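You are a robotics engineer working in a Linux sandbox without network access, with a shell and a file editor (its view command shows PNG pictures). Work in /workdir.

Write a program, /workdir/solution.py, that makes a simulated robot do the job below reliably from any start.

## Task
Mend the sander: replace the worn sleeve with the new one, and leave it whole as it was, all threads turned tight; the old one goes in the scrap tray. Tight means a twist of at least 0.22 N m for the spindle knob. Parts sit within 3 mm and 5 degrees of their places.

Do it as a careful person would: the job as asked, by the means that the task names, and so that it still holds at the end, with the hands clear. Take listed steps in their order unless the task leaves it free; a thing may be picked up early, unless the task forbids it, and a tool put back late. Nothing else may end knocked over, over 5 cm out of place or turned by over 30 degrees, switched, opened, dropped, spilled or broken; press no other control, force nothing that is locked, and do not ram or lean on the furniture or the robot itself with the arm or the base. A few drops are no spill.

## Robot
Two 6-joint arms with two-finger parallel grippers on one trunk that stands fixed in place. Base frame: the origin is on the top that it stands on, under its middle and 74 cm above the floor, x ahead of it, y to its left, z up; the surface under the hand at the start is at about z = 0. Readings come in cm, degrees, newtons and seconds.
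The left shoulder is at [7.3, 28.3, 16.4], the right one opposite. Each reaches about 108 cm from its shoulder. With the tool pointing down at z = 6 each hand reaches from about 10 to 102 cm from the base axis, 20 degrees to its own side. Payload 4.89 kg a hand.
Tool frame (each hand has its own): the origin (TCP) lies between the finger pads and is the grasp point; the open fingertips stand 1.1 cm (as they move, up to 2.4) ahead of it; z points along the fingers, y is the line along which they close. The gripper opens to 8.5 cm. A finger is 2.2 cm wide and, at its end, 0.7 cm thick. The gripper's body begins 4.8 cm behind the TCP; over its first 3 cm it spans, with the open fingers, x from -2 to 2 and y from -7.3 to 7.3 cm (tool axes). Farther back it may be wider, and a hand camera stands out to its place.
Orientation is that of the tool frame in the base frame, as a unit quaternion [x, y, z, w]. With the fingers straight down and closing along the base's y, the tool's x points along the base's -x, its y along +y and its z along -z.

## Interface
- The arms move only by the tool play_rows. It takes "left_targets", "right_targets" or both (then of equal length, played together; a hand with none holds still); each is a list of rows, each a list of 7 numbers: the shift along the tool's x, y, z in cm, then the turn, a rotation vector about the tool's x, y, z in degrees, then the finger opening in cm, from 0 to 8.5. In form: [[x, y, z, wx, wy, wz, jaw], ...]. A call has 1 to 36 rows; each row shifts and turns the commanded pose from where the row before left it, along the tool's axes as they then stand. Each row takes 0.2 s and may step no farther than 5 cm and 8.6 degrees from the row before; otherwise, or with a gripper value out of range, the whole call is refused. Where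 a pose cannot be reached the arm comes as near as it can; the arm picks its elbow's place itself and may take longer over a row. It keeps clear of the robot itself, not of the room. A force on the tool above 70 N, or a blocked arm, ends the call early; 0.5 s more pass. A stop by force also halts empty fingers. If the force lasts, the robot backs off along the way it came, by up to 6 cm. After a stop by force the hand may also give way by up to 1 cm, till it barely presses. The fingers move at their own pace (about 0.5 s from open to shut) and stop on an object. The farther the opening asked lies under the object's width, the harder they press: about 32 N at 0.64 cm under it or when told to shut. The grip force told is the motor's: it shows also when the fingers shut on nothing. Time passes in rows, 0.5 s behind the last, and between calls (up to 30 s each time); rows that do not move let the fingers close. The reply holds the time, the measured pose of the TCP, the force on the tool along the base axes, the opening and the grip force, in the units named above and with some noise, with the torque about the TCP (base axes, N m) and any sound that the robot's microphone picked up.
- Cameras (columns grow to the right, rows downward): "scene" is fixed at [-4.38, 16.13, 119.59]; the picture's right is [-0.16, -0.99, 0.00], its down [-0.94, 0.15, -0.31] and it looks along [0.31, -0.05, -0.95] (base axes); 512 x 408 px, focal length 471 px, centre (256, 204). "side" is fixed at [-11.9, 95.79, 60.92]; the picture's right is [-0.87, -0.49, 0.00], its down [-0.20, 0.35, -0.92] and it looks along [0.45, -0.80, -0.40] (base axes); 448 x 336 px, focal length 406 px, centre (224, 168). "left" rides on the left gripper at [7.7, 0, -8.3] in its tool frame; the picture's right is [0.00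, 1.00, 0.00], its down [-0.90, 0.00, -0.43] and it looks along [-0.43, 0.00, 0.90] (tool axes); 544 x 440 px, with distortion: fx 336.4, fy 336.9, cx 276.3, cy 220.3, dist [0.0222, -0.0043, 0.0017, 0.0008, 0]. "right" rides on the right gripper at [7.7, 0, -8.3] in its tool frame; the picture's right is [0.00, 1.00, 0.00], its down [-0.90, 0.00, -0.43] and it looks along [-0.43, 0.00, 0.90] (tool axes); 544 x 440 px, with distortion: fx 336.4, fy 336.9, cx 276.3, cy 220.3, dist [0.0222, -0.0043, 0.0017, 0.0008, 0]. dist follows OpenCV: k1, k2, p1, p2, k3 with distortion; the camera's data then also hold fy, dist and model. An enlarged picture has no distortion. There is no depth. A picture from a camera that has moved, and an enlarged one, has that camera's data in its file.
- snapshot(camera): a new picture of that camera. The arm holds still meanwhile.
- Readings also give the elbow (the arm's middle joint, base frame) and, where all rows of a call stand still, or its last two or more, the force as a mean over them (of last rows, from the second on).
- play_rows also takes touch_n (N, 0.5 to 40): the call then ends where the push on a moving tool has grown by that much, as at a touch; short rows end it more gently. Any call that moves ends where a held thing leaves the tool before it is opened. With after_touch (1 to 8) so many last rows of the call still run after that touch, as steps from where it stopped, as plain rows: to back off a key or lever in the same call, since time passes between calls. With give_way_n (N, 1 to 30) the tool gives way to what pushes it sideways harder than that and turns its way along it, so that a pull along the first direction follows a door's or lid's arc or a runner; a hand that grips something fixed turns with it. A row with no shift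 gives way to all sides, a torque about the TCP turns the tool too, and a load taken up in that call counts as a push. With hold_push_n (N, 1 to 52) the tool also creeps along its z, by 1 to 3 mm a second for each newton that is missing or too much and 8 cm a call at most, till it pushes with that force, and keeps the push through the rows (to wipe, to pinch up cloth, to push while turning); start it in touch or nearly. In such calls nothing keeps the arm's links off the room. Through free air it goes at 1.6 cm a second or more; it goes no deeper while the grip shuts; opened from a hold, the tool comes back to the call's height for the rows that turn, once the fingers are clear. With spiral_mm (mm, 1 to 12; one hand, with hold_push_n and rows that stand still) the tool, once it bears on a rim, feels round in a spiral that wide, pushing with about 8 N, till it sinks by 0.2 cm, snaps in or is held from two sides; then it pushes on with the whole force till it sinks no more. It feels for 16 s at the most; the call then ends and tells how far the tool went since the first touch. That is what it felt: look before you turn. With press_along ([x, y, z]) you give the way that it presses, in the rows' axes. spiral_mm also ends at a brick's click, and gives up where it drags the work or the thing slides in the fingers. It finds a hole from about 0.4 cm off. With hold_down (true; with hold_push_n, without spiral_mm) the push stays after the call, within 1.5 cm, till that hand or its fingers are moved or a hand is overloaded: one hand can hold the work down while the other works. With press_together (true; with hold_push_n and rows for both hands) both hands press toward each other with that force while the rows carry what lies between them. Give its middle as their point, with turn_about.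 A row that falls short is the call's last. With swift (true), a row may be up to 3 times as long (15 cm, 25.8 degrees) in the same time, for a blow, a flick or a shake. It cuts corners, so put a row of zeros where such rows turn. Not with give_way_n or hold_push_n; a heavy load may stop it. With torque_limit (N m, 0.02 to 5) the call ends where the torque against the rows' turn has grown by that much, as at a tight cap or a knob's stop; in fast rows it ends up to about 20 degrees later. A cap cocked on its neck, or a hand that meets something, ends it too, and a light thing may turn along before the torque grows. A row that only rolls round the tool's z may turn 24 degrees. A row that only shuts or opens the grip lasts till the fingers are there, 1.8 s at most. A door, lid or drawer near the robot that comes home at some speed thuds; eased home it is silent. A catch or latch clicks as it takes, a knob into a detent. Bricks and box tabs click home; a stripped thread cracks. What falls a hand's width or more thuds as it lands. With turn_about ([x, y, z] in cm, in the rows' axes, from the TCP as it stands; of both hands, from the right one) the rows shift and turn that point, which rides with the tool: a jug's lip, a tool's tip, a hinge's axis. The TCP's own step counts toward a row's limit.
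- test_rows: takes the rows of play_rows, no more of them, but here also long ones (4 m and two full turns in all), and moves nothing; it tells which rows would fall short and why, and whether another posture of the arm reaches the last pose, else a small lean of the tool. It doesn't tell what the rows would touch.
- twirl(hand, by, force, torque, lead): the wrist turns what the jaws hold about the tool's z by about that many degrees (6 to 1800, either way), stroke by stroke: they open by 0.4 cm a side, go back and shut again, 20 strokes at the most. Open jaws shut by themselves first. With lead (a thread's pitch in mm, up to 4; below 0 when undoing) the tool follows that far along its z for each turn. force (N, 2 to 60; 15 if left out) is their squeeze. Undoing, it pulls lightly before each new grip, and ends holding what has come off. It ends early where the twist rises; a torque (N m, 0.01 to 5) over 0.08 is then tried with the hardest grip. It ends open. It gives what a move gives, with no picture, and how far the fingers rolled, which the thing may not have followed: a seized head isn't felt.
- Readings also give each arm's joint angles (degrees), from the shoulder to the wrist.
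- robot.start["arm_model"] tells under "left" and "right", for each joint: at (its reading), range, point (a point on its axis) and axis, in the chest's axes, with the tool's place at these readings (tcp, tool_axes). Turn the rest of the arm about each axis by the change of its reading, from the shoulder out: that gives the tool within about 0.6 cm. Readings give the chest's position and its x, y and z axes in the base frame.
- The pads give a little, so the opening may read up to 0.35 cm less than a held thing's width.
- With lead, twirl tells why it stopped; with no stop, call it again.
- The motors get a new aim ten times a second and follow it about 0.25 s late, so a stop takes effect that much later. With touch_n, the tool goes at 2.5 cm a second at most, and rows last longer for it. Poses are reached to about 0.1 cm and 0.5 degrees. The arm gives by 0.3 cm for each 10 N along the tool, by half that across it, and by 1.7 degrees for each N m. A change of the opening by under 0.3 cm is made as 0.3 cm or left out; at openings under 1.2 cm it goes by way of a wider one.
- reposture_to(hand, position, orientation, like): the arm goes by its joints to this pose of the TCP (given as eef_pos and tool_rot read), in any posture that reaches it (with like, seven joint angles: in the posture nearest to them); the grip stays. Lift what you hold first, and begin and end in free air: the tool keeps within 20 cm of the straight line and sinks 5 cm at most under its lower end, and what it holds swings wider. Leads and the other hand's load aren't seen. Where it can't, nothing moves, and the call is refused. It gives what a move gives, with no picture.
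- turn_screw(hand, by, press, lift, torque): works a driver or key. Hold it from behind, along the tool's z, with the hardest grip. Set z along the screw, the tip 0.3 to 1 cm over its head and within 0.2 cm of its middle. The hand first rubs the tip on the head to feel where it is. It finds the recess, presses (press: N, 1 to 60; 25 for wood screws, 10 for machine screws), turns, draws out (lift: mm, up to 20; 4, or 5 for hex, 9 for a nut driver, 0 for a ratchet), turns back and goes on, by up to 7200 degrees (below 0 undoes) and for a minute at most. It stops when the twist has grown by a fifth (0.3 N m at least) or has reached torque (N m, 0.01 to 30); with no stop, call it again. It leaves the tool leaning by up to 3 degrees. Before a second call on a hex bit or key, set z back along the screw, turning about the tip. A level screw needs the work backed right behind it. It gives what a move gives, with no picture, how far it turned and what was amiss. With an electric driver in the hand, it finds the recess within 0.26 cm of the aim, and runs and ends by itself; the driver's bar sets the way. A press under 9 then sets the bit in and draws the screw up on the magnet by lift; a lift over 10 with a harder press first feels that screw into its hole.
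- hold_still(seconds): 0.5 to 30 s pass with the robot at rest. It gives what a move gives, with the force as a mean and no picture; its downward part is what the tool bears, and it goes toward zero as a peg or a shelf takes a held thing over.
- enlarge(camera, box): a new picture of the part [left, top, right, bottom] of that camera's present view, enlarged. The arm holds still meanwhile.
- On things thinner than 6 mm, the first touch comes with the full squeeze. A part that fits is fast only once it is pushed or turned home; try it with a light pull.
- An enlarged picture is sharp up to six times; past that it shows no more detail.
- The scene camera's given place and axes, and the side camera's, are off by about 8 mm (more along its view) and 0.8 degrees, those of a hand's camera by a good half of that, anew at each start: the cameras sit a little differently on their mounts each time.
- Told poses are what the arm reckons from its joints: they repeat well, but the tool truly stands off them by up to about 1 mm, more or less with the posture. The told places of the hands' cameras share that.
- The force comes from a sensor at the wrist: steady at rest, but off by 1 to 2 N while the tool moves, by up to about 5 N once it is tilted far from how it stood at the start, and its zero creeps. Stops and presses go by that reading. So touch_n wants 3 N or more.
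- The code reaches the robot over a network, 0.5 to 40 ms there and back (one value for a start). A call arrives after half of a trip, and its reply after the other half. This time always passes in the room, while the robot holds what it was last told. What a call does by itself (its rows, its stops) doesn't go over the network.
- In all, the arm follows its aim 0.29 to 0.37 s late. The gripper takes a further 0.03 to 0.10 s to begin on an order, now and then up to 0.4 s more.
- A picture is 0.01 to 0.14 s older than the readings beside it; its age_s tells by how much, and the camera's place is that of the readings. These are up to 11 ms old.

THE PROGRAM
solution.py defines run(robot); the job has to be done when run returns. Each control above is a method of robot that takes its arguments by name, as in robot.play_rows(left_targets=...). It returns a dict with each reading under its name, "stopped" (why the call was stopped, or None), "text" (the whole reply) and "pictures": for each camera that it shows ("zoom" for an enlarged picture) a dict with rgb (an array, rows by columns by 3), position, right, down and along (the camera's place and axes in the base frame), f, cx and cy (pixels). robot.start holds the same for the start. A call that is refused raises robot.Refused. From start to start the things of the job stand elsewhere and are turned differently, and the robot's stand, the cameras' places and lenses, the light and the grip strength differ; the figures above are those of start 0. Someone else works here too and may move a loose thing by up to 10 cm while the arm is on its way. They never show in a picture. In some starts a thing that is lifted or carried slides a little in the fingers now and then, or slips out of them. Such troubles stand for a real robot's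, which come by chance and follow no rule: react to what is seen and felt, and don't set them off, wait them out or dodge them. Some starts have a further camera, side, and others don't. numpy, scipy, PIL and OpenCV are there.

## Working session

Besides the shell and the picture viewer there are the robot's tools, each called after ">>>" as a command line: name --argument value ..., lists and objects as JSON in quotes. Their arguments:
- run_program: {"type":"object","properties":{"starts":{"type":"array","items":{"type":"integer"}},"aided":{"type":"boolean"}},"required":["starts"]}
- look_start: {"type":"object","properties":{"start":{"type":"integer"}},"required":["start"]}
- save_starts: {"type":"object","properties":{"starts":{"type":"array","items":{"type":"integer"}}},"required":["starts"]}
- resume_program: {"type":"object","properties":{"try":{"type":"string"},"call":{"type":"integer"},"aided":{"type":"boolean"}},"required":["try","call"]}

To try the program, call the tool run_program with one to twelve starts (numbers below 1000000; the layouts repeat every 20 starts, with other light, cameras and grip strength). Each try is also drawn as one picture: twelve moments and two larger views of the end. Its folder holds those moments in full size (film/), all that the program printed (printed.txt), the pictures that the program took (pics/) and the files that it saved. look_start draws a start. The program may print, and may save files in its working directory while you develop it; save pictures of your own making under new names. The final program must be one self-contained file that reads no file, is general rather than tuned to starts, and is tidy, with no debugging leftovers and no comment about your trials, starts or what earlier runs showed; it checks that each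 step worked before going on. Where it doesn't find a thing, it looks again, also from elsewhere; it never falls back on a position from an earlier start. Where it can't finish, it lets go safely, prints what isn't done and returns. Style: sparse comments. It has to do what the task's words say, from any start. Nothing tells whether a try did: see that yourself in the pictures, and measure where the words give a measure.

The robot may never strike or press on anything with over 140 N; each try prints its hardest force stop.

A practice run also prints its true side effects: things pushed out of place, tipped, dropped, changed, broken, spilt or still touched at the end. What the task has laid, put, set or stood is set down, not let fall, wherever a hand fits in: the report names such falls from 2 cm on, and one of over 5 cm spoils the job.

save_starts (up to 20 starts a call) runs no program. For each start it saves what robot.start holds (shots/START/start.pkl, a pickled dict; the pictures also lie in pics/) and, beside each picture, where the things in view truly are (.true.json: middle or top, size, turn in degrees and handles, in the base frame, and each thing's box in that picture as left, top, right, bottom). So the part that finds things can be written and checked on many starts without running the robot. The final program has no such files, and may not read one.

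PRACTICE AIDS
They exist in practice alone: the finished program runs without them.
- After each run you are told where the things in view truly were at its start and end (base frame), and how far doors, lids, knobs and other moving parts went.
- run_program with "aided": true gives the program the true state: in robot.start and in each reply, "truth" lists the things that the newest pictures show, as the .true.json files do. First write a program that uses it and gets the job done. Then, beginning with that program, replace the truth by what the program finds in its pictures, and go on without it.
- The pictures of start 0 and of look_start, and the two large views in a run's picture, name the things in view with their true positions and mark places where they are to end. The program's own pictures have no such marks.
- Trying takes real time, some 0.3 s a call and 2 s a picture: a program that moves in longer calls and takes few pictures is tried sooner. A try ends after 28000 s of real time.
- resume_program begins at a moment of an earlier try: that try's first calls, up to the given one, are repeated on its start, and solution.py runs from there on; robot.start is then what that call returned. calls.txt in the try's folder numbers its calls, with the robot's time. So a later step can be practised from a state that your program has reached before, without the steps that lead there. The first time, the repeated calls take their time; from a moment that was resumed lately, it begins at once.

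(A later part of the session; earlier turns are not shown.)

```bash
cd /workdir && cat src/30_vision.py src/40_arm.py
```

```text
# ---------------------------------------------------------------- vision

BENCH_CHROMA = np.array([.22, .27])


def chroma(rgb):
    log = np.log(cv2.GaussianBlur(rgb, (0, 0), .7) + 4)
    return log[..., 0] - log[..., 1], log[..., 1] - log[..., 2]


def colour_cast(rgb):
    """The camera's cast, from the brown of the bench."""
    x, y = chroma(rgb.astype(np.float32))
    brown = (x > .12) & (x < .6) & (y > .15) & (y < .6) & (y - x < .11) & (x - y < .15)
    if brown.mean() < .05:
        return np.zeros(2)
    return np.array([np.median(x[brown]), np.median(y[brown])]) - BENCH_CHROMA


def fingertip(opening):
    return 2.45 - 1.25 * (opening / 8.5) ** 2.4


def finger_blocks(opening):
    half, tip = opening / 2, fingertip(opening)
    pad = block([-1.2, 1.2], [half - .08, half + .85], [tip, tip - 4.1])
    link = np.r_[block([-1, 1], [half + .3, half + 1.5], [tip - .6]),
                 block([-1.5, 1.5], [half + .2, half + 2.3], [tip - 4.1]),
                 block([-2.1, 2.1], [half * .8, 6.5], [-6])]
    return [b * [1, side, 1] for b in (pad, link) for side in (1, -1)]


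def told_pose(picture):
    axes = np.c_[picture['right'], picture['down'], picture['along']]
    return Pose(picture['position'], Rotation.from_matrix(axes).as_matrix())


class View:
    """A hand camera's picture, with the camera's true mount and cast allowed for."""

    def __init__(self, picture, camera, tool, opening):
        self.camera, self.tool, self.mount = camera, tool, None
        self.told = told_pose(picture)
        self.f = float(picture['f'])
        self.centre = np.array([picture['cx'], picture['cy']]) - .5
        rgb = picture['rgb']
        if picture.get('dist') is not None:
            given, plain = (np.array([[self.f, 0, self.centre[0]], [0, fy, self.centre[1]], [0, 0, 1]])
                            for fy in (picture['fy'], self.f))
            maps = cv2.initUndistortRectifyMap(given, np.array(picture['dist'], float), None, plain,
                                               rgb.shape[1::-1], cv2.CV_32FC1)
            rgb = cv2.remap(rgb, *maps, cv2.INTER_CUBIC, borderMode=cv2.BORDER_REPLICATE)
        self.rgb = rgb.astype(np.float32)
        self.size = np.array(rgb.shape[1::-1])
        x, y = chroma(self.rgb)
        x, y = x - float(camera.cast[0]), y - float(camera.cast[1])
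        light = np.log(self.rgb.mean(2) + 8)
        grey = ramp(x + y, .27, .12)
        # Glare pales the guard, so the brighter a spot is, the less colour it needs to count as orange.
        vivid = ramp(x + y + .23 * np.log(self.rgb[..., 0] + 4), 1.73, 1.89)
        self.tones = {
            'light': light,
            'grey': grey,
            'any': np.log(self.rgb + 12),
            'orange': vivid * ramp(x, .12, .2) * ramp(x - y, .34, .2),
            'red': ramp(x - y, .1, .4) * ramp(x + y, .1, .3),
            'brass': light + .7 * ramp(y - x, .1, .5),
            'bench': (1 - grey) * (1 - vivid) * ramp(np.abs(y - x - .03), .18, .11),
        }
        self.clear = np.ones(light.shape, np.uint8)
        for points in finger_blocks(opening):
            self.paint(self.clear, tool(points), 0)

    @property
    def eye(self):
        if self.mount is not self.camera.mount:
            self.mount, self.placed = self.camera.mount, self.told @ self.camera.mount
        return self.placed

    def project(self, points):
        q = self.eye.inv(points)
        return self.f * q[..., :2] / np.maximum(q[..., 2:], .5) + self.centre

    def on_level(self, pixel, z):
        ray = self.eye.R @ np.r_[(pixel - self.centre) / self.f, 1]
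        return self.eye.p + ray * (z - self.eye.p[2]) / min(ray[2], -.05)

    def paint(self, image, points, value):
        hull = cv2.convexHull(np.clip(self.project(points) * 8, -1e5, 1e5).round().astype(np.int32))
        cv2.fillConvexPoly(image, hull, value, shift=3)

    def without(self, points):
        """The same view, blind where these points' hull lies."""
        view = copy.copy(self)
        view.clear = self.clear.copy()
        view.paint(view.clear, points, 0)
        return view

    def within(self, points):
        view = self.without(points)
        view.clear ^= self.clear
        return view

    def sees(self, pixels, margin=2):
        inside = ((pixels >= margin) & (pixels < self.size - 1 - margin)).all(-1)
        u, v = np.moveaxis(np.clip(pixels, 0, self.size - 1).round().astype(int), -1, 0)
        return inside & (self.clear[v, u] > 0)

    def sample(self, image, pixels):
        return cv2.remap(image, pixels.astype(np.float32), None, cv2.INTER_LINEAR,
                         borderMode=cv2.BORDER_REPLICATE)


class Camera:
    def __init__(self, rgb):
        self.mount, self.cast = Pose(), colour_cast(rgb)


def along_loop(view, pose, loop):
    """Points a few pixels apart on a closed convex edge, with their outward normals in the picture."""
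    pixels = view.project(pose(loop))
    sides = np.roll(pixels, -1, 0) - pixels
    lengths = np.minimum(norm(sides), 900) + 1e-6
    ends = np.cumsum(lengths)
    s = (np.arange(max(12, int(ends[-1] / 4))) + .5)
    s *= ends[-1] / len(s)
    i = np.searchsorted(ends, s)
    points = loop[i] + (np.roll(loop, -1, 0) - loop)[i] * (1 - (ends[i] - s) / lengths[i])[:, None]
    normals = sides[i] @ [[0, -1], [1, 0]] / (norm(sides[i])[:, None] + 1e-9)
    return points, normals * np.sign(np.sum(pixels[:, 0] * sides[:, 1] - pixels[:, 1] * sides[:, 0]))


def expected_edges(view, shape, pose):
    eye = pose.inv(view.eye.p)
    edges = []
    for solid in shape.solids:
        hull = cv2.convexHull(view.project(pose(solid.points)).astype(np.float32), returnPoints=False)
        edges.append((solid.points[hull[:, 0]], shape.tone, 1, True))
    for mark in shape.marks:
        if abs(eye[2] - mark.points[0, 2]) > .3 * norm(eye - mark.points[0]):
            edges.append((mark.points, mark.tone, mark.sign, False))
    for loop, tone, sign, outline in edges:
        if len(loop) < 3:
            continue
        points, normals = along_loop(view, pose, loop)
        keep = view.sees(view.project(pose(points)))
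        for solid in shape.hiders:
            keep &= ~solid.crossed(points, eye, outline)
        if keep.any():
            yield pose(points[keep]), normals[keep], tone, sign


def find_edges(view, points, normals, tone, sign, reach):
    """For each point, how far along its normal the edge lies (pixels), and how clear it is."""
    steps = np.arange(-reach - 3, reach + 3.1, .5)
    pixels = view.project(points)[:, None] + steps[:, None] * normals[:, None]
    level = view.sample(view.tones[tone], pixels)
    step = (level[:, :-8] + level[:, 2:-6] - level[:, 6:-2] - level[:, 8:]) / 2
    step = (norm(step) / 2 if step.ndim == 3 else step * sign) * view.sees(pixels[:, 4:-4], 0)
    rows = np.arange(len(points))
    score = step
    if reach <= 3:
        colour = view.sample(view.rgb, pixels)
        score = norm(colour[:, 3:-5] - colour[:, 5:-3]) * (step > .25 * step.max(1, keepdims=True))
    best = 2 + np.argmax((score * np.exp(-.5 * (steps[4:-4] / reach) ** 2))[:, 2:-2], 1)
    a, b, c = (score[rows, best + k] for k in (-1, 0, 1))
    shift = np.clip((c - a) / np.maximum(2 * (2 * b - a - c), 1e-6), -.5, .5)
    strength = np.max([step[rows, best + k] for k in (-2, 0, 2)], 0)
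    return steps[best + 4] + .5 * shift, ramp(strength, .04, .25)


def fit(views, shapes, pose, slack, reaches=(12, 8, 5, 3, 2, 2), axes=np.eye(3), mount_slack=(0,) * 6):
    """Move the shapes till their edges lie on those in the views; also the camera, given mount_slack.

    slack: the likely error of the pose along and about the axes. Gives the pose and the share of edges met.
    """
    spread = np.r_[slack, mount_slack] * np.tile(np.repeat([1, np.pi / 180], 3), 2)
    x, support = np.zeros(12), 0.
    camera = views[0].camera
    for reach in reaches:
        found = []
        for view, shape in itertools.product(views, shapes):
            eye = view.eye
            for points, normals, tone, sign in expected_edges(view, shape, pose):
                off, weight = find_edges(view, points, normals, tone, sign, reach)
                q = eye.inv(points)
                g = np.c_[normals, -np.sum(normals * q[:, :2], 1) / q[:, 2]] * view.f / q[:, 2:]
                world = g @ eye.R.T
                found.append(np.c_[world @ axes, np.cross(points - pose.p, world) @ axes,
                                   -g, -np.cross(q, g), off, weight])
        found = np.concatenate(found) if found else np.zeros((0, 14))
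        if len(found) < 10:
            return pose, 0.
        J, off, weight = found[:, :12] * spread, found[:, 12], found[:, 13]
        d = np.zeros(12)
        for scale in np.geomspace(reach, max(.4, reach / 8), 6):
            w = weight / (1 + ((off - J @ d) / scale) ** 2) ** 2 / (9 * scale ** 2)
            d = np.linalg.solve(J.T * w @ J + np.eye(12), J.T @ (w * off) - x)
        support = np.mean(weight * (np.abs(off - J @ d) < 1.2))
        x, d = x + d, d * spread
        pose = Pose(pose.p + axes @ d[:3], turned(axes @ d[3:6]) @ pose.R)
        camera.mount = camera.mount @ Pose(d[6:9], turned(d[9:]))
    return pose, support


def resting(shape, R, xy, level):
    """The pose in which the shape, turned by R, has its middle over xy and rests on that level."""
    return Pose(at(xy - (R @ shape.middle)[:2], level - (shape.points @ R[2]).min()), R)


def drawn(view, shape, pose):
    image = np.zeros_like(view.clear)
    for points in shape.blob:
        view.paint(image, pose(points), 1)
    for loop in shape.holes:
        a, b, c = pose(loop[:3])
        if np.cross(b - a, c - b) @ (view.eye.p - a) > 0:
            view.paint(image, pose(loop), 0)
    return image


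def centroid(image):
    m = cv2.moments(image, True)
    return np.array([m['m10'], m['m01']]) / max(m['m00'], 1), m['m00']


def match_blob(view, shape, blob, R, level):
    """Lay the resting shape over a patch of its tone; gives the overlap and the pose."""
    centre, area = centroid(blob)
    height = resting(shape, R, np.zeros(2), level)(shape.middle)[2]
    aim = centre
    for _ in range(3):
        pose = resting(shape, R, view.on_level(aim, height)[:2], level)
        whole = drawn(view, shape, pose)
        image = whole & view.clear
        middle, size = centroid(image)
        if not .25 * area < size < 4 * area:
            return 0, pose
        aim = aim + centre - middle
    shared = cv2.countNonZero(image & blob)
    return shared / (area + size - shared) * min(1, 1.5 * size / cv2.countNonZero(whole)), pose


def by_colour(view, shape, turns, level):
    """Poses at which the shape may rest on that level, with their overlap; a few for each patch of its tone."""
    mask = (view.tones[shape.tone] > .5).astype(np.uint8) & view.clear
    mask = cv2.morphologyEx(mask, cv2.MORPH_CLOSE, np.ones((3, 3), np.uint8))
    mask = cv2.morphologyEx(mask, cv2.MORPH_OPEN, cv2.getStructuringElement(cv2.MORPH_ELLIPSE, (5, 5)))
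    count, labels, stats, centres = cv2.connectedComponentsWithStats(mask)
    found = []
    for k in range(1, count):
        span = shape.size * view.f / view.eye.inv(view.on_level(centres[k], level + 2))[2]
        if not max(50, .03 * span ** 2) < stats[k, cv2.CC_STAT_AREA] < 2 * span ** 2:
            continue
        blob = (labels == k).astype(np.uint8)
        matches = sorted((match_blob(view, shape, blob, R, level) for R in turns), key=lambda m: -m[0])
        found += [m for m in matches[:4] if m[0] > max(.35, matches[0][0] - .12)]
    return found


def edge_field(view, blur):
    """The picture's edges as vectors at twice their normal's angle, each edge of about the same weight."""
    level = cv2.GaussianBlur(view.tones['any'], (0, 0), 1)
    gx, gy = (cv2.Sobel(level, -1, *way, scale=1 / 8) for way in ((1, 0), (0, 1)))
    field = np.dstack([(gx * gx - gy * gy).mean(2), (2 * gx * gy).mean(2)])
    size = norm(field)
    field *= (ramp(np.sqrt(size), .012, .05) * view.clear / (size + 1e-9))[..., None]
    return cv2.GaussianBlur(field, (0, 0), blur)


def by_edges(view, shape, turns, level):
    """Poses at which the shape, resting on that level, would explain edges in the picture, with a score."""
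    centre = view.on_level(view.centre * [1, .7], level)
    scale = view.f / view.eye.inv(centre)[2]
    field = edge_field(view, .15 * scale)
    steps = np.arange(-44, 44, .4)
    shifts = block(steps, steps, [0])
    pixels = view.project(centre + shifts + shape.middle[2] * UP)
    busy = cv2.blur(norm(field), (int(5 * scale),) * 2)
    near = (view.sample(busy, pixels.reshape(len(steps), -1, 2)).ravel() > .1) & view.sees(pixels)
    shifts = shifts[near & (norm(centre + shifts - view.eye.p) < 1.6 * (view.eye.p[2] - level))][:30000]
    plain = copy.copy(view)
    plain.clear = np.ones_like(view.clear)
    found = []
    for R in turns if len(shifts) else ():
        pose = resting(shape, R, centre[:2], level)
        points, normals = (np.concatenate(group) for group in list(zip(*expected_edges(plain, shape, pose)))[:2])
        some = slice(None, None, 1 + len(points) // 40)
        u, v = normals[some].T
        met = view.sample(field, view.project(points[some] + shifts[:, None]))
        score = (met[..., 0] @ (u * u - v * v) + met[..., 1] @ (2 * u * v)) / len(u)
        for _ in range(3):
            best = shifts[score.argmax()]
            found.append((score.max(), pose.moved(best)))
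            score[norm(shifts - best) < 2] = -1
    return [(score, pose) for score, pose in found if score > .2]


# ---------------------------------------------------------------- arms

WIDE_OPEN = 8.5
MAX_TWIST = 166
MIN_PITCH, MAX_PITCH = -42, 76


class Setback(Exception):
    """A step went wrong and may be tried again."""


class Lost(Setback):
    """The part is not where it was thought to be."""


class Failed(Exception):
    """The job can't be finished."""


def tool_pose(p, yaw, pitch=0):
    """Fingers down at pitch 0; a positive pitch lifts the camera's side."""
    return Pose(p, rot('z', yaw) @ rot('y', pitch) @ np.diag([-1., 1., -1.]))


class Arm:
    def __init__(self, robot, hand, readings):
        self.robot, self.hand, self.readings = robot, hand, readings
        model = robot.start['arm_model'][hand]
        self.base = np.array(model['point'][0][:2], float)
        plane = rot('z', model['at'][0] * model['axis'][0][2])
        self.wrist_offset = (np.array(model['tcp'][:2]) - self.base) @ plane[:2, 1]
        self.camera = Camera(robot.start['pictures'][hand]['rgb'])
        self.jaw = WIDE_OPEN
        self.held = self.grip = None
        self.sander = None

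    def read(self, name):
        return np.array(self.readings[f'{self.hand}_{name}'], float)

    @property
    def pose(self):
        return Pose(self.read('eef_pos'), Rotation.from_quat(self.read('tool_rot')).as_matrix())

    def heading(self, p):
        d = p[:2] - self.base
        return np.degrees(np.arctan2(d[1], d[0]) - np.arcsin(np.clip(self.wrist_offset / norm(d), -1, 1)))

    def twist(self, pose):
        """How far the last joint stands from the middle of its range."""
        return wrap(pose.yaw - self.heading(pose.p))

    def turn(self, start, goal):
        return self.heading(goal.p) + self.twist(goal) - self.heading(start.p) - self.twist(start)

    def play(self, rows, **limits):
        """Gives why the move stopped early, or None."""
        for i in range(0, len(rows), 36):
            batch = [[float(v) for v in row] for row in rows[i:i + 36]]
            self.readings.update(self.robot.play_rows(**{f'{self.hand}_targets': batch}, **limits))
            stopped = self.readings['stopped']
            if stopped and 'left the tool' in stopped:
                raise Lost('it slipped out of the fingers')
            if stopped:
                return stopped
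        return None

    def way(self, start, goal, step, angle):
        """Poses from start to goal, so far apart at most, with the wrist turning inside its range."""
        turn, shift = self.turn(start, goal), goal.p - start.p
        lean = Rotation.from_matrix((rot('z', turn) @ start.R).T @ goal.R).as_rotvec()
        n = int(max(1, np.ceil(norm(shift) / step), np.ceil(np.hypot(turn, np.degrees(norm(lean))) / angle)))
        return [Pose(start.p + shift * t, rot('z', turn * t) @ start.R @ turned(lean * t))
                for t in np.linspace(0, 1, n + 1)]

    def rows(self, start, goal, step, angle=8):
        steps = (a.inv @ b for a, b in itertools.pairwise(self.way(start, goal, step, angle)))
        return [[*step.p, *Rotation.from_matrix(step.R).as_rotvec(degrees=True), self.jaw] for step in steps]

    def can(self, *poses):
        if any(abs(self.twist(pose)) > MAX_TWIST + 4 for pose in poses):
            return False
        rows = [[float(v) for v in row] for a, b in itertools.pairwise((self.pose, *poses))
                for row in self.rows(a, b, 30, 45)]
        try:
            return 'fall short' not in self.robot.test_rows(**{f'{self.hand}_targets': rows})['text']
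        except self.robot.Refused:
            return False

    def error(self, goal):
        pose = self.pose
        return norm(pose.p - goal.p) + 8 * Rotation.from_matrix(pose.R.T @ goal.R).magnitude()

    def go(self, goal, step=4., fine=False):
        if self.held:
            step = min(step, 3.)
        for k in range(4):
            if self.error(goal) < (.1 if fine else .7 if k else .3):
                return
            stopped = self.play(self.rows(self.pose, goal, step))
            if stopped:
                raise Setback(f'the {self.hand} arm was stopped: {stopped}')
        if self.error(goal) > .7:
            raise Setback(f'the {self.hand} arm fell short')

    def feel(self, shift, force, step=.4):
        """Move in a straight line till something resists twice at one place; tells whether it did."""
        goal, way = self.pose.p + shift, shift / norm(shift)
        for touches in range(6):
            before = self.pose.p
            left = (goal - before) @ way
            n = int(np.ceil(left / step))
            if left < .05 or not self.play([[*(way @ self.pose.R * left / n), 0, 0, 0, self.jaw]] * n, touch_n=force):
                return False
            if touches and (self.pose.p - before) @ way < .1:
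                break
        return True

    def roll(self, angle, rise=0., pace=23.5, **limits):
        n = int(np.ceil(abs(angle) / pace))
        return self.play([[0, 0, -rise / n, 0, 0, -angle / n, self.jaw]] * n, **limits)

    def set_jaw(self, opening):
        if opening != self.jaw:
            self.jaw = opening
            self.play([[0, 0, 0, 0, 0, 0, opening]])

    def grips(self, width):
        return max(width - .5, self.jaw + .1) < self.read('opening') < width + .45

    def back_off(self, distance=5):
        self.go(self.pose @ Pose(-distance * UP), step=1.5)

    def let_go(self, opening):
        self.held = self.grip = None
        self.set_jaw(opening)

    def look(self, zoom_on=None):
        """A picture from the hand, enlarged about a point if one is given."""
        if zoom_on is None:
            picture = self.robot.snapshot(camera=self.hand)['pictures'][self.hand]
        else:
            start = self.robot.start
            first = start['pictures'][self.hand]
            then = Pose(start[f'{self.hand}_eef_pos'], Rotation.from_quat(start[f'{self.hand}_tool_rot']).as_matrix())
            q = (self.pose @ then.inv @ told_pose(first) @ self.camera.mount).inv(zoom_on)
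            half = np.array([100, 81])
            middle = np.clip(first['f'] * q[:2] / q[2] + [first['cx'], first['cy']],
                             half, first['rgb'].shape[1::-1] - half).round()
            box = [int(v) for v in (*(middle - half), *(middle + half))]
            picture = self.robot.enlarge(camera=self.hand, box=box)['pictures']['zoom']
        return View(picture, self.camera, self.pose, self.read('opening'))

    def discs(self, pose, opening):
        """Fingertips, hand and wrist at that pose as level discs: x, y, lowest z, radius."""
        half = opening / 2
        sides = [(half + .4, fingertip(opening), 1.1), (half + 1.4, -1, 1.5), (5.2, -3.5, 2.2)]
        hand = np.array([[0, side * y, z, r] for y, z, r in sides for side in (1, -1)]
                        + [[0, 0, -4.8, 2.2], [7.7, 0, -7, 2.7], [0, 0, -9, 4], [0, 0, -18, 5.5]])
        sag = hand[:, 3:] * norm(pose.R[:2, 2]) * UP
        wrist = pose([0, 0, -24])
        outward, across, _ = rot('z', self.heading(wrist)).T
        link = np.cross(across, pose.R[:, 2])
        joint = wrist + 10 * link / norm(link)
        beside = joint - self.wrist_offset * across
        arm = np.array([wrist, joint, beside, beside + 8 * (UP - outward)]) - 5.5 * UP
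        return np.r_[np.c_[pose(hand[:, :3]) - sag, hand[:, 3]], np.c_[arm, np.full(4, 6)]]

    def loaded(self, pose):
        """The discs, with one more for the held part."""
        if not self.held:
            return self.discs(pose, self.jaw)
        points = (pose @ self.grip)(self.held.whole.points)
        middle = (points.min(0) + points.max(0))[:2] / 2
        load = [*middle, points[:, 2].min(), norm(points[:, :2] - middle).max()]
        return np.r_[self.discs(pose, self.held.hold.width), [load]]
```

```bash
cd /workdir && cat src/45_bench.py; cat dev/hooks.py; cat dev/x_slip.py; cat dev/ed.py
```

```text
# ---------------------------------------------------------------- parts and bench

ALL_YAWS = range(-180, 180, 15)

# The point of a part that comes between the pads, how far ahead of the TCP, and the part's width there.
Hold = namedtuple('Hold', 'point ahead width')


class Part:
    """entry: how far above its seat it is free; grasp: its hold from above; rests: a hold for each way to lie.

    shape is what shows of it from above, whole what shows from any side.
    """

    def __init__(self, name, shape, seat, entry, grasp, rests, whole=None, spins=(0,), is_round=True, is_tube=False):
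        self.name, self.shape, self.whole = name, shape, whole or shape
        self.seat, self.entry, self.grasp, self.rests = seat, entry, grasp, rests
        self.is_round, self.is_tube, self.small = is_round, is_tube, shape.size < 8
        self.turns = [rot('z', yaw) @ rot(axis, tilt) @ rot('z', spin) for axis, tilt in rests for spin in spins
                      for yaw in ([0] if is_round and tilt % 180 == 0 else ALL_YAWS)]
        self.pose, self.hold, self.seated, self.lost_at = None, grasp, False, None

    def middle(self, pose=None):
        return (pose or self.pose)(self.shape.middle)

    @property
    def askew(self):
        return self.hold is not self.grasp

    @property
    def seen(self):
        return self.whole if self.askew else self.shape

    @property
    def opened(self):
        return min(self.hold.width + 2.1, WIDE_OPEN)

    def holds(self):
        askew = self.rests[max(self.rests, key=lambda rest: rot(*rest)[2] @ self.pose.R[2])]
        return [self.grasp] if self.seated else [self.grasp, askew] if self.pose.tilt < 12 else [askew]

    def grasps(self, level):
        """Poses of the tool for the present hold. The fingers close along the axis that the part has tipped over."""
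        pose, hold = self.pose, self.hold
        if 12 < pose.tilt < 168:
            yaws = np.degrees(np.arctan2(pose.R[1, 2], pose.R[0, 2])) + np.array([0, 180])
        else:
            yaws = ALL_YAWS if self.is_round else [pose.yaw + 180, pose.yaw][:1 + self.askew]
        if not self.askew:
            return [tool_pose(pose(hold.point), yaw) for yaw in yaws]
        tools = []
        for yaw, pitch in itertools.product(yaws, range(MIN_PITCH, MAX_PITCH - 10, 6)):
            tool = tool_pose(pose(hold.point), yaw, pitch) @ Pose(-hold.ahead * UP)
            tips = tool(block((-1.1, 1.1), [0], [fingertip(hold.width)]))
            tool = tool.moved(max(0, level + .25 - tips[:, 2].min()) * UP)
            x, y, z = (tool.inv @ pose)(self.whole.points).T
            if np.where(np.abs(x) < 2.6, z - .5 * np.abs(y) > -4.4, z > -6).all():
                tools.append(tool)
        return tools

    def upright_pitch(self, grip):
        """The tool's pitch at which the part would stand."""
        period = 180 if self.is_tube else 360
        lowest = (MIN_PITCH + MAX_PITCH - period) / 2
        return (grip.inv.pitch - lowest) % period + lowest

    def awkwardness(self, tool):
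        if not self.askew:
            return 0
        upright = self.upright_pitch(tool.inv @ self.pose)
        reached = np.clip(upright, MIN_PITCH + 4, MAX_PITCH - 6)
        return abs(upright - reached) / 2 + (tool.pitch / 40) ** 2 + (reached / 60) ** 2

    def attitudes(self, grip, pitch_now):
        """Ways to set the held part down, from upright to how it lies now; only a small part may topple."""
        if not self.askew:
            return [np.eye(3)]
        upright, hinge = self.upright_pitch(grip), rot('z', grip.inv.yaw)[:, 1]
        pitches = [pitch for pitch in np.arange(upright, pitch_now, np.copysign(3, pitch_now - upright))
                   if MIN_PITCH <= pitch <= MAX_PITCH and (self.small or abs(pitch - upright) < 10)]
        return [turned(np.radians(pitch - grip.inv.pitch) * hinge) for pitch in (*pitches, pitch_now)]


class Bench:
    """What stands on the bench, in cells of 1 cm."""

    CORNER, CELLS, TALL = np.array([-10, -90]), (110, 180), 28.

    def __init__(self, parts, bases):
        self.parts, self.sander, self.tray = parts, None, None
        self.bases = [cylinder(7, 0, 12) + at(base, 0) for base in bases]
        self.xy = np.stack(np.meshgrid(*map(np.arange, self.CELLS), indexing='ij'), -1) + self.CORNER
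        self.free = np.zeros(self.CELLS, bool)
        self.explained = np.any([norm(self.xy - base) < 21 for base in bases], 0)

    def note(self, view):
        share = np.zeros(self.CELLS)
        for shift in itertools.product((-.33, 0, .33), repeat=2):
            points = np.dstack([self.xy + shift, np.full(self.CELLS, .35)])
            pixels = view.project(points)
            steep = norm(points - view.eye.p) < 1.6 * view.eye.p[2]
            share += (view.sample(view.tones['bench'], pixels) > .5) & view.sees(pixels) & steep
        self.free |= share > 7

    def under(self, points, margin):
        hull = ConvexHull(points[:, :2]).equations
        return (self.xy @ hull[:, :2].T + hull[:, 2]).max(-1) < margin

    def explain(self, points):
        self.explained |= self.under(points, 2.5)

    def things(self):
        yield from self.bases
        if self.sander:
            yield self.sander(TABLE.blob[0] + .2 * UP)
            yield self.sander(cylinder(1.9, 0, SPINDLE_TIP))
            yield self.sander(block((5.8, 6.7), (-2.7, 2.7), [13]))
        if self.tray:
            yield self.tray(TRAY_RIM)

    def heights(self, skip=None):
        """Unknown things count as tall, unless they are as thin as a cable."""
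        heights = np.where(self.free, 0, 1.5)
        unknown = ~self.free & ~self.explained
        if self.sander:
            unknown &= ~self.under(self.sander(TABLE.blob[0]), 4.5)
        if self.tray:
            unknown &= ~self.under(self.tray(TRAY_RIM), 3)
        heights[cv2.morphologyEx(unknown.astype(np.uint8), cv2.MORPH_OPEN, np.ones((5, 5), np.uint8)) > 0] = self.TALL
        standing = [part.pose(part.whole.points) for part in self.parts if part.pose and part is not skip]
        for points in [*self.things(), *standing]:
            heights = np.maximum(heights, self.under(points, .5) * points[:, 2].max())
        return heights

    def gaps(self, heights, discs):
        """Level distances from each disc to the things round it, and how high those stand above the disc."""
        near = (heights > 0) & (norm(self.xy - discs[:, :2].mean(0)) < 42)
        return norm(self.xy[near] - discs[:, None, :2]) - discs[:, 3:], heights[near] - discs[:, 2:3]

    def crowding(self, heights, discs):
        """How closely things stand round the discs; infinite if more than the fingertips might touch."""
        if discs[:2, 2].min() < .1 or discs[2:, 2].min() < .8:
            return np.inf
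        gap, above = self.gaps(heights, discs)
        if ((gap < 0) & (above > 0))[2:].any():
            return np.inf
        return np.sum(np.where(above > -.3, np.maximum(3 - gap, 0), 0).max(1, initial=0) ** 2)

    def lift_needed(self, heights, discs):
        gap, above = self.gaps(heights, discs)
        return max(np.where(gap < 1.5, above, -99).max(initial=-99), -discs[:, 2].min()) + 1.5

    def level(self, p):
        if self.sander:
            x, y, _ = self.sander.inv(p)
            if TABLE_X[0] < x < TABLE_X[1] and TABLE_Y[0] < y < TABLE_Y[1]:
                return TABLE_TOP
        return .4 if self.in_tray(p) else 0.

    def in_tray(self, p):
        return self.tray is not None and bool((np.abs(self.tray.inv(p)[:2]) < TRAY_RIM[2, :2] - 1).all())

    def near_free(self, p, radius):
        return self.free[norm(self.xy - p[:2]) < radius].mean() if norm(self.xy - p[:2]).min() < 1 else 0.


# ======== dev hooks (not part of the final program)
import pickle as _pk, traceback as _tb
np.set_printoptions(precision=2, suppress=True, linewidth=200)
_LOG = []; _V = []; _T = {}; _J = []
def _t(): return _J[0].arms[0].readings['t'] if _J else 0
def _log(*a): _LOG.append('%6.1f ' % _t() + ' '.join(str(x) for x in a))
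def _pp(p): return 'None' if p is None else '%s y%.1f t%.1f' % (p.p, p.yaw, p.tilt)
class _R:
    def __init__(s, r): s.r = r; s.n = 0; s.start = r.start; s.Refused = r.Refused
    def __getattr__(s, k):
        def f(**kw):
            s.n += 1
            o = getattr(s.r, k)(**kw)
            if k in ('snapshot', 'enlarge'):
                _T.clear(); _T.update({t['name']: t for t in o.get('truth', [])})
            elif k == 'play_rows':
                h = 'right' if 'right_targets' in kw else 'left'
                ex = [l[:160] for l in o['text'].split('\n') if not l.startswith(('left_', 'right_', 'chest', 't:', 'right joints', 'left joints', 'stopped in', 'head pan'))]
                rows = kw[h + '_targets']
                _LOG.append('%6.1f    #%d %s n%d %s p%s F%s M%.3f op%s g%s %s %s' % (o['t'], s.n, h[0], len(rows), {a: b for a, b in kw.items() if 'targets' not in a} or '', o[h + '_eef_pos'], o[h + '_force'], o[h + '_moment'][2], o[h + '_opening'], o[h + '_grasp_force'], (o['stopped'] or '')[-50:], ex or ''))
            elif k == 'test_rows' and 'fall short' in o['text']: _log('   #%d cannot' % s.n, o['text'][:200].replace('\n', ' '))
            return o
        return f
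_look = Arm.look
def _look2(s, zoom_on=None):
    v = _look(s, zoom_on); v.n = s.robot.n
    _V.append(dict(n=v.n, hand=s.hand, zoom=zoom_on is not None, tool=(v.tool.p, v.tool.R), opening=float(s.read('opening')), mount=(s.camera.mount.p, s.camera.mount.R), cast=s.camera.cast, truth=dict(_T), fits=[]))
    return v
Arm.look = _look2
_NAMES = {id(GUARD): 'spindle guard', id(KNOB): 'spindle knob', id(KNOB_TOP): 'spindle knob', id(WASHER): 'collar washer', id(NEW_SLEEVE): 'new sleeve', id(WORN_SLEEVE): 'worn sleeve', id(TRAY): 'scrap'}
_fit = fit
def fit(views, shapes, pose, slack, *a, **kw):
    p, sup = _fit(views, shapes, pose, slack, *a, **kw)
    name = _NAMES.get(id(shapes[0]), 'sander'); who = _tb.extract_stack(limit=2)[0].name; err = ''
    rec = [r for r in _V if r['n'] == views[0].n][0]
    rec['fits'].append((name, who, (pose.p, pose.R), (p.p, p.R), float(sup)))
    t = rec['truth'].get(name)
    if t and 'centre' in t: err = 'ERR %s tilt %s' % (p(shapes[0].middle) - t['centre'], t['tilt'])
    if name == 'sander': err = 'mount %s %s' % (views[0].camera.mount.p, Rotation.from_matrix(views[0].camera.mount.R).as_rotvec(degrees=True))
    _log('  fit', who, name, 'v%d' % views[0].n, 'sup %.2f' % sup, _pp(p), 'd', p.p - pose.p, err)
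    return p, sup
def _wrap(name):
    f = getattr(Job, name)
    def g(s, *a, **k):
        _log('>', name, *[getattr(x, 'name', None) or getattr(x, 'hand', None) or (_pp(x) + ' pitch %.0f' % x.pitch if isinstance(x, Pose) else x if isinstance(x, np.ndarray) else '') for x in a])
        o = f(s, *a, **k)
        if isinstance(o, (Pose, bool, np.bool_)): _log('<', name, _pp(o) if isinstance(o, Pose) else o)
        if name == 'free_place': _MAPS.append(s.bench.heights())
        return o
    setattr(Job, name, g)
_MAPS = []
_roomiest = Job.roomiest
def _roomiest2(s, arm, poses, part, most=np.inf, **k):
    o = _roomiest(s, arm, poses, part, most, **k)
    if most == np.inf:
        _MAPS.append(s.bench.heights(skip=part))
        _log('  roomiest', arm.hand, part.name, len(poses), 'map', len(_MAPS) - 1, o and 'yaw %.0f pitch %.0f twist %.0f crowd %.1f' % (o.yaw, o.pitch, arm.twist(o), s.bench.crowding(_MAPS[-1], arm.discs(o, part.opened))))
    return o
Job.roomiest = _roomiest2
for _n in 'study_sander search find_tray take draw_off drum_came_along free_place set_down scrap slide_on screw_in unscrew examine on_spindle put_back'.split():
    if hasattr(Job, _n): _wrap(_n)
_init = Job.__init__
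def _init2(s, r): _init(s, r); _J[:] = [s]
Job.__init__ = _init2
_print = print
def print(*a): _log('PRINT', *a); _print('%.0fs' % _t(), *a)
_run = run
def run(robot):
    try: _run(_R(robot))
    except Exception: _log(_tb.format_exc()); _print(_tb.format_exc()[-900:])
    finally:
        open('log.txt', 'w').write('\n'.join(_LOG) + '\n'); _pk.dump(dict(views=_V, maps=_MAPS), open('views.pkl', 'wb'))

# ======== experiment: let a chosen part fall out of the fingers on a chosen carry
_PLAN = [('guard', 0), ('knob', 0), ('washer', 0), ('worn sleeve', 0), ('new sleeve', 0), ('washer', 1), ('knob', 1), ('guard', 1)]
_S = dict(todo=[], left=None, picks={})
_pick = Job.pick
def _pick2(job, part, arms):
    _S['left'] = None
    arm = _pick(job, part, arms)
    back = int(job.new.seated)
    if (part.name, back) in _S['todo'] and not part.askew:
        _S['todo'].remove((part.name, back)); _S['left'] = _rng.uniform(0.5, 38)
    return arm
Job.pick = _pick2
_play = Arm.play
def _play2(arm, rows, **limits):
    if arm.held and _S['left'] is not None and not arm.held.seated:
        for k, r in enumerate(rows):
            _S['left'] -= norm(r[:3])
            if _S['left'] < 0:
                _S['left'] = None
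                tail = [list(r) for r in (rows[k:k + 2] + [[0] * 7] * 2)[:2]]
                for r in tail: r[6] = min(8.5, arm.held.hold.width + 1)
                try: _play(arm, rows[:k] + tail)
                except Lost: pass
                _play(arm, [[0] * 6 + [arm.jaw]])
                _log('DROP', arm.held.name, 'at', arm.pose.p)
                raise Lost('injected drop at %s' % (arm.pose @ arm.grip).p.round())
    return _play(arm, rows, **limits)
Arm.play = _play2
_search = Job.search
def _search2(job, part, near, views=()):
    try: _search(job, part, near, views)
    finally:
        t = _T.get(_NAMES[id(part.shape)])
        if not views: _print('   ', part.name, 'true', t and (t['centre'], t['tilt']), 'found', part.pose and (part.middle().round(1), round(part.pose.tilt)), 'seated' * part.seated)
Job.search = _search2
_run2 = run
def run(robot):
    global _rng
    _rng = np.random.default_rng(int(abs(robot.start['right_eef_pos'][0] * 100) + robot.start['pictures']['left']['rgb'].sum()))
    _S['todo'] = [_PLAN[i] for i in _rng.permutation(8)[:_N_DROPS]]
    _run2(robot)
_N_DROPS = 3
def sub(path, a, b):
    path = '/workdir/src/' + {'H': '10_head.py', 'S': '20_shapes.py', 'V': '30_vision.py', 'A': '40_arm.py', 'B': '45_bench.py', 'J': '50_job.py', 'K': '../dev/hooks.py'}[path]
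    s = open(path).read(); assert s.count(a) == 1, (path, a, s.count(a)); open(path, 'w').write(s.replace(a, b))
```

```bash
cd /workdir && sed -n 1,330p src/50_job.py
```

```text
# ---------------------------------------------------------------- the job

PITCH = .125
TIGHT = .36
SLEEVE_GRIP = 4.
NUDGES = [(0, 0), (0, 0), (.13, 0), (-.13, 0), (0, .13), (0, -.13), (.2, .2), (-.2, -.2), (.2, -.2), (-.2, .2)]


def make_parts():
    head, tube, collar, disc = (Hold((0, 0, z), ahead, width) for z, ahead, width in
                                ((1.8, 1.5, 3.35), (3.8, .8, 4.25), (1.5, 1.9, 2.35), (.15, 1.5, 4.6)))
    guard = Part('guard', GUARD, TABLE_TOP, 2.3, Hold((2.2, 0, 15.8), 0, 1.75), is_round=False, rests={
        ('y', 0): Hold((2.2, 0, 14.8), 1, 1.75),
        ('y', 103): Hold((1.8, 0, 7.5), .6, 7.15), ('y', -78): Hold((3, 0, 7.5), .6, 7.15),
        ('x', 90): Hold((2.4, 2.7, 7.5), .8, 3.95), ('x', -90): Hold((2.4, -2.7, 7.5), .8, 3.95)})
    knob = Part('knob', KNOB_TOP, KNOB_SEAT, 2.3, Hold((0, 0, 3.2), 0, 3.35),
                {('y', tilt): head for tilt in (0, 62, 90, 180)}, whole=KNOB, spins=(0, 20, 40))
    washer = Part('washer', WASHER, WASHER_SEAT, 3.7, Hold((0, 0, 2.9), 0, 2.35),
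                  {('y', 0): collar, ('y', 30): disc, ('y', 150): disc, ('y', 180): disc})
    sleeves = (Part(name, shape, SLEEVE_SEAT, 8, Hold((0, 0, 7.8), 0, 4.25),
                    {('y', tilt): tube for tilt in (0, 68, 90)}, is_tube=True)
               for name, shape in (('worn sleeve', WORN_SLEEVE), ('new sleeve', NEW_SLEEVE)))
    return [guard, knob, washer, *sleeves]


class Job:
    def __init__(self, robot):
        readings = dict(robot.start)
        self.arms = [Arm(robot, hand, readings) for hand in ('right', 'left')]
        self.active = None
        self.parts = self.guard, self.knob, self.washer, self.worn, self.new = make_parts()
        self.bench = Bench(self.parts, [arm.base for arm in self.arms])

    # ---- moving about

    def route(self, arm, goal):
        """Up, across and down, no higher than what stands between asks for."""
        heights, start = self.bench.heights(skip=arm.held), arm.pose
        z = max(start.p[2], goal.p[2])
        up, across = (Pose(at(pose.p, z), pose.R) for pose in (start, goal))
        lift = max(0, *(self.bench.lift_needed(heights, arm.loaded(pose)) for pose in arm.way(up, across, 3, 20)))
        return [up.moved(lift * UP), across.moved(lift * UP), goal]

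    def travel(self, arm, goal):
        up, across, _ = self.route(arm, goal)
        for extra in (0, 8, 16):
            if arm.can(up.moved(extra * UP), across.moved(extra * UP), goal):
                for pose in (up.moved(extra * UP), across.moved(extra * UP), goal):
                    arm.go(pose)
                return True
        return False

    def reach(self, arm, goal):
        if not self.travel(arm, goal):
            raise Setback(f'the {arm.hand} arm has no way there')

    def park(self, arm):
        place = at(arm.base * [1, 1.05] + [32, 0], 48)
        if norm(arm.pose.p - place) > 3:
            self.reach(arm, tool_pose(place, arm.heading(place) + np.clip(arm.twist(arm.pose), -90, 90)))

    def use(self, arm):
        """Make this the working arm: the other one stands aside."""
        if self.active is not arm:
            self.park(next(other for other in self.arms if other is not arm))
            self.active = arm
        if arm.sander:
            self.set_sander(arm.sander)
        elif self.bench.sander:
            self.study_sander(arm)

    def roomiest(self, arm, poses, part, most=np.inf, cost=lambda pose: 0):
        """Of these poses of the tool, a reachable one with room round the hand and little to turn."""
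        heights = self.bench.heights(skip=part)
        now = arm.twist(arm.pose)
        ranked = []
        for pose in poses:
            crowding, twist = self.bench.crowding(heights, arm.discs(pose, part.opened)), arm.twist(pose)
            if abs(twist) < MAX_TWIST - 8 and crowding < most:
                ranked.append((crowding + cost(pose) + abs(twist - now) / 400 + abs(twist) / 600, pose))
        for _, pose in sorted(ranked, key=lambda entry: entry[0])[:12]:
            if arm.can(*self.route(arm, pose @ Pose(-5 * UP)), pose):
                return pose
        return None

    # ---- looking for things

    def glance(self, arm):
        view = arm.look()
        if arm.held:
            return view.without((arm.pose @ arm.grip)(arm.held.whole.points))
        if arm.sander:
            self.bench.note(view)
        return view

    def views_of(self, arm, point, height):
        """Views of a point from a few sides."""
        now = np.clip(arm.twist(arm.pose), -70, 70)
        for twist in (0, 90, -90):
            yaw = arm.heading(point) + wrap(now + twist)
            back = rot('z', yaw)[:, 0] * (.3 * (height + 8.3) - 7.7)
            pose = tool_pose(point + height * UP - back, yaw)
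            lift = self.bench.lift_needed(self.bench.heights(skip=arm.held), arm.loaded(pose))
            if self.travel(arm, pose.moved(max(lift, 0) * UP)):
                yield self.glance(arm)

    def lookouts(self, arm):
        side = np.sign(arm.base[1])
        for x, y, yaw in ((30, 2, 0), (34, 28, 0), (34, 26, -140), (48, 12, -90), (46, 40, 90), (50, 0, -170)):
            if self.travel(arm, tool_pose([x, side * y, 48], side * yaw)):
                yield self.glance(arm)

    def searching(self, near):
        """Views about a point, then of the whole bench, from either arm."""
        arms = sorted(self.arms, key=lambda arm: arm is not self.active)
        for arm in arms:
            self.use(arm)
            if arm.held:
                yield self.glance(arm)
            if near is not None:
                yield from self.views_of(arm, at(near, self.bench.level(near) + 4), 34)
            yield from self.lookouts(arm)
            if arm.held:
                return

    def unblocked(self, view, level):
        """The view without the parts and the bits of the sander that may hide a loose thing on that level."""
        for part in self.parts:
            if part.pose:
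                view = view.without(part.pose(part.whole.points))
        view = view.without(self.bench.sander(cylinder(2.3, TABLE_TOP, SPINDLE_TIP)))
        return view.without(self.bench.sander(TABLE.points * [1.03, 1.03, 1])) if level < TABLE_TOP else view

    def sightings(self, view, shape, turns):
        """Poses at which a loose thing of this shape may lie, with their scores, the likeliest first."""
        bench, found = self.bench, []
        finder = by_edges if shape.tone == 'any' else by_colour
        for level in (0, TABLE_TOP):
            shown = self.unblocked(view, level)
            if level and shape.tone == 'red':
                shown = shown.without(bench.sander(RING.blob[0]))
            for score, pose in finder(shown, shape, turns, level):
                middle = pose(shape.middle)
                if abs(bench.level(middle) - level) < 1 and (level or bench.near_free(middle, 14) > .2):
                    found.append((score, pose))
        return sorted(found, key=lambda entry: -entry[0])

    def close_views(self, part, point):
        arm = self.active
        for view in itertools.islice(self.views_of(arm, point, 11 + part.whole.size), 2):
            yield view, arm.look(zoom_on=point) if part.small else view

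    def examine(self, part, point):
        """Look closely at a point; tells whether the part lies there."""
        views, starts, span = [], [], part.whole.size / 2 + 2.5
        for view, close in self.close_views(part, point):
            views.append(self.unblocked(close, point[2]))
            around = view.within(point + block(*[(-span, span)] * 3))
            poses = [pose for _, pose in self.sightings(around, part.whole, part.turns)
                     if norm(part.middle(pose) - point) < span]
            for tilt in {round(pose.tilt) for pose in poses}:
                starts += [pose for pose in poses if round(pose.tilt) == tilt][:3]
        fits = [fit(views, [part.whole], pose, (.5, .5, .3, 6, 6, 10), (20, 12, 8, 5, 3, 2, 2)) for pose in starts]
        pose, support = max(fits, key=lambda entry: entry[1], default=(None, 0))
        if support > (.45 if part.small else .55):
            part.pose = pose
            self.bench.explain(pose(part.whole.points))
        return part.pose is not None

    def on_spindle(self, part):
        """Tells whether the part sits on its seat or on the way there."""
        seat = self.bench.sander.moved(part.seat * UP)
        views = [close for _, close in self.close_views(part, part.middle(seat))]
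        starts = [seat.moved(height * UP) for height in np.arange(0, part.entry + 1, .6) if views]
        fits = [fit([self.spindle_hidden(view, part, pose) for view in views], [part.shape], pose,
                    (.2, .2, .4, 3, 3, 3)) for pose in starts]
        pose, support = max(fits, key=lambda entry: entry[1], default=(None, 0))
        if support > .5 and norm((pose.p - seat.p)[:2]) < .8:
            part.pose, part.seated = pose, True
        return part.seated

    def locate(self, part, near, views=()):
        """Tells whether the part was found: at the point, else round it, else anywhere on the bench."""
        bench, ruled_out = self.bench, []
        if near is not None:
            if norm(near[:2] - bench.sander(part.shape.middle)[:2]) < 2.5 and self.on_spindle(part):
                return True
            if self.examine(part, at(near, bench.level(near) + part.shape.middle[2])):
                return True
        for view in itertools.chain(views, self.searching(near)):
            spots = [part.middle(pose) for _, pose in self.sightings(view, part.whole, part.turns)]
            for _ in range(2):
                spots = [spot for spot in spots
                         if all(arm is not self.active or norm(spot - other) > 3 for arm, other in ruled_out)]
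                if spots:
                    if self.examine(part, spots[0]):
                        return True
                    ruled_out.append((self.active, spots[0]))
        return False

    def search(self, part, near, views=()):
        part.pose, part.seated = None, False
        if not self.locate(part, near, views):
            raise Failed(f'the {part.name} is nowhere to be seen')

    def find_tray(self, views=()):
        near = self.bench.tray.p if self.bench.tray else None
        for view in itertools.chain(views, self.searching(near)):
            for overlap, pose in self.sightings(view, TRAY, [rot('z', yaw) for yaw in range(0, 180, 15)]):
                pose, support = fit([self.unblocked(view, 0)], [TRAY], pose, (1, 1, .15, 1.5, 1.5, 10))
                if overlap > .82 and support > .6 and pose.p[2] < 1:
                    self.bench.tray = pose
                    self.bench.explain(pose(TRAY_RIM))
                    return
        raise Failed('the scrap tray is nowhere to be seen')

    def find_sander(self):
        for arm in self.arms:
            self.use(arm)
            for view in self.lookouts(arm):
                for overlap, pose in by_colour(view, GUARD, [rot('z', yaw) for yaw in ALL_YAWS], TABLE_TOP):
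                    pose, support = fit([view], [GUARD], pose, (1, 1, .5, 1, 1, 10))
                    if overlap > .75 and support > .6:
                        self.bench.sander = sander = Pose(at(pose.p, 0), rot('z', pose.yaw))
                        for part in (self.guard, self.knob, self.washer, self.worn):
                            part.pose, part.seated = sander.moved(part.seat * UP), True
                        return [view, *self.study_sander(arm)]
        raise Failed('the sander is nowhere to be seen')

    def set_sander(self, pose):
        for part in self.parts:
            if part.seated:
                part.pose = pose @ self.bench.sander.inv @ part.pose
        self.bench.sander = pose

    def study_sander(self, arm):
        """Look from all round; that fixes both the spindle's place and the camera's true mount."""
        top = next((part for part in self.parts if part.seated), None)
        shapes = [TABLE] + ([] if top is self.guard else [RING])
        if top and top is not self.washer:
            shapes.append(top.shape.raised(top.seat))
        sander, views, close = self.bench.sander, [], []
        way = -1 if arm.twist(arm.pose) > 0 else 1
        for height in (36 if top is self.guard else 29, 42):
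            for twist, extra in ((-150, 0), (-50, 4), (50, 0), (150, 4)):
                place = at(sander([2 if top is self.guard else 0, 0, 0]), height + extra)
                if self.travel(arm, tool_pose(place, arm.heading(place) + way * twist)):
                    views.append(self.glance(arm))
                    if top is self.knob:
                        close.append(arm.look(zoom_on=sander([0, 0, 21])))
            way = -way
            if len(views) < 3:
                continue
            loose = dict(slack=(1, 1, 0, 0, 0, 2), mount_slack=(.5, .5, .7, .6, .6, .6))
            pose, support = fit(views, shapes, sander, reaches=(24, 16, 12, 8, 5, 3), **loose)
            pose, support = fit(views + close, shapes, pose, reaches=(5, 3, 2, 2), **loose)
            if support > .55:
                arm.sander = pose
                self.set_sander(pose)
                for view in views:
                    self.bench.note(view)
                return views
        raise Failed('the sander could not be measured')

    def confirm(self, arm, part, close=False):
        """Measure the part again where it should be; tells whether it is there."""
        view = arm.look(part.middle() if close and part.small else None)
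        pose, support = fit([view], [part.seen], part.pose, (.5, .5, .1, 1, 1, 4))
        there = support > (.35 if part.askew else .5)
        if there:
            part.pose = pose
        return there

    def spindle_hidden(self, view, part, pose):
        """The view without what shows of the spindle above a part that sits on it."""
        top, sander = pose(part.shape.points)[:, 2].max(), self.bench.sander
        if top < SPINDLE_TIP and norm((pose.p - sander.p)[:2]) < 1:
            return view.without(sander(cylinder(.6, top, SPINDLE_TIP)))
        return view

    def inspect(self, arm):
        """Measure how the held part sits in the fingers; gives its pose."""
        part, tool = arm.held, arm.pose
        if not arm.grips(part.hold.width):
            raise Lost('the fingers are empty')
        best, best_support = tool @ arm.grip, .27
        expected = best
        view = self.spindle_hidden(arm.look(part.middle(expected) if part.small else None), part, expected)
        for slide in np.array([0, 1, -1, 2, -2, 3, 4, 5, 6, -3]) * (.2 if part.small else .4):
            pose, support = fit([view], [part.seen], expected.moved(-slide * UP), (.3, .1, .5, 1, 3, 2), axes=tool.R)
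            if support > best_support + .08:
                best, best_support = pose, support
            if support > .62:
                break
        arm.grip, part.pose = tool.inv @ best, best
        return best

    # ---- taking and putting

    def close_on(self, arm, part):
        arm.set_jaw(SLEEVE_GRIP if part.is_tube else 0)
        if not arm.grips(part.hold.width):
            raise Lost('it did not come between the fingers')
        arm.held, arm.grip = part, arm.pose.inv @ part.pose
        self.inspect(arm)

    def take(self, arm, part, tool):
        arm.set_jaw(part.opened)
        self.reach(arm, tool @ Pose(-5 * UP))
        if not part.seated:
            before = part.pose
            if not self.confirm(arm, part):
                raise Lost('it has moved')
            turn = turned(Rotation.from_matrix(part.pose.R @ before.R.T).as_rotvec() * UP)
            tool = Pose(part.pose(part.hold.point) + turn @ (tool.p - before(part.hold.point)), turn @ tool.R)
        aim = part.middle()
        arm.go(tool @ Pose(-4.5 * UP), fine=True)
        if arm.feel(4.4 * tool.R[:, 2], 6, step=.5):
            raise Lost("something is in the fingers' way")
        arm.go(tool, fine=True)
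        if not (part.seated or self.confirm(arm, part, close=True)) or norm(part.middle() - aim) > .5:
            raise Lost('it has moved')
        self.close_on(arm, part)

    def pick(self, part, arms):
        for part.hold, arm in itertools.product(part.holds(), arms):
            self.use(arm)
            if part is self.knob and part.seated:
```

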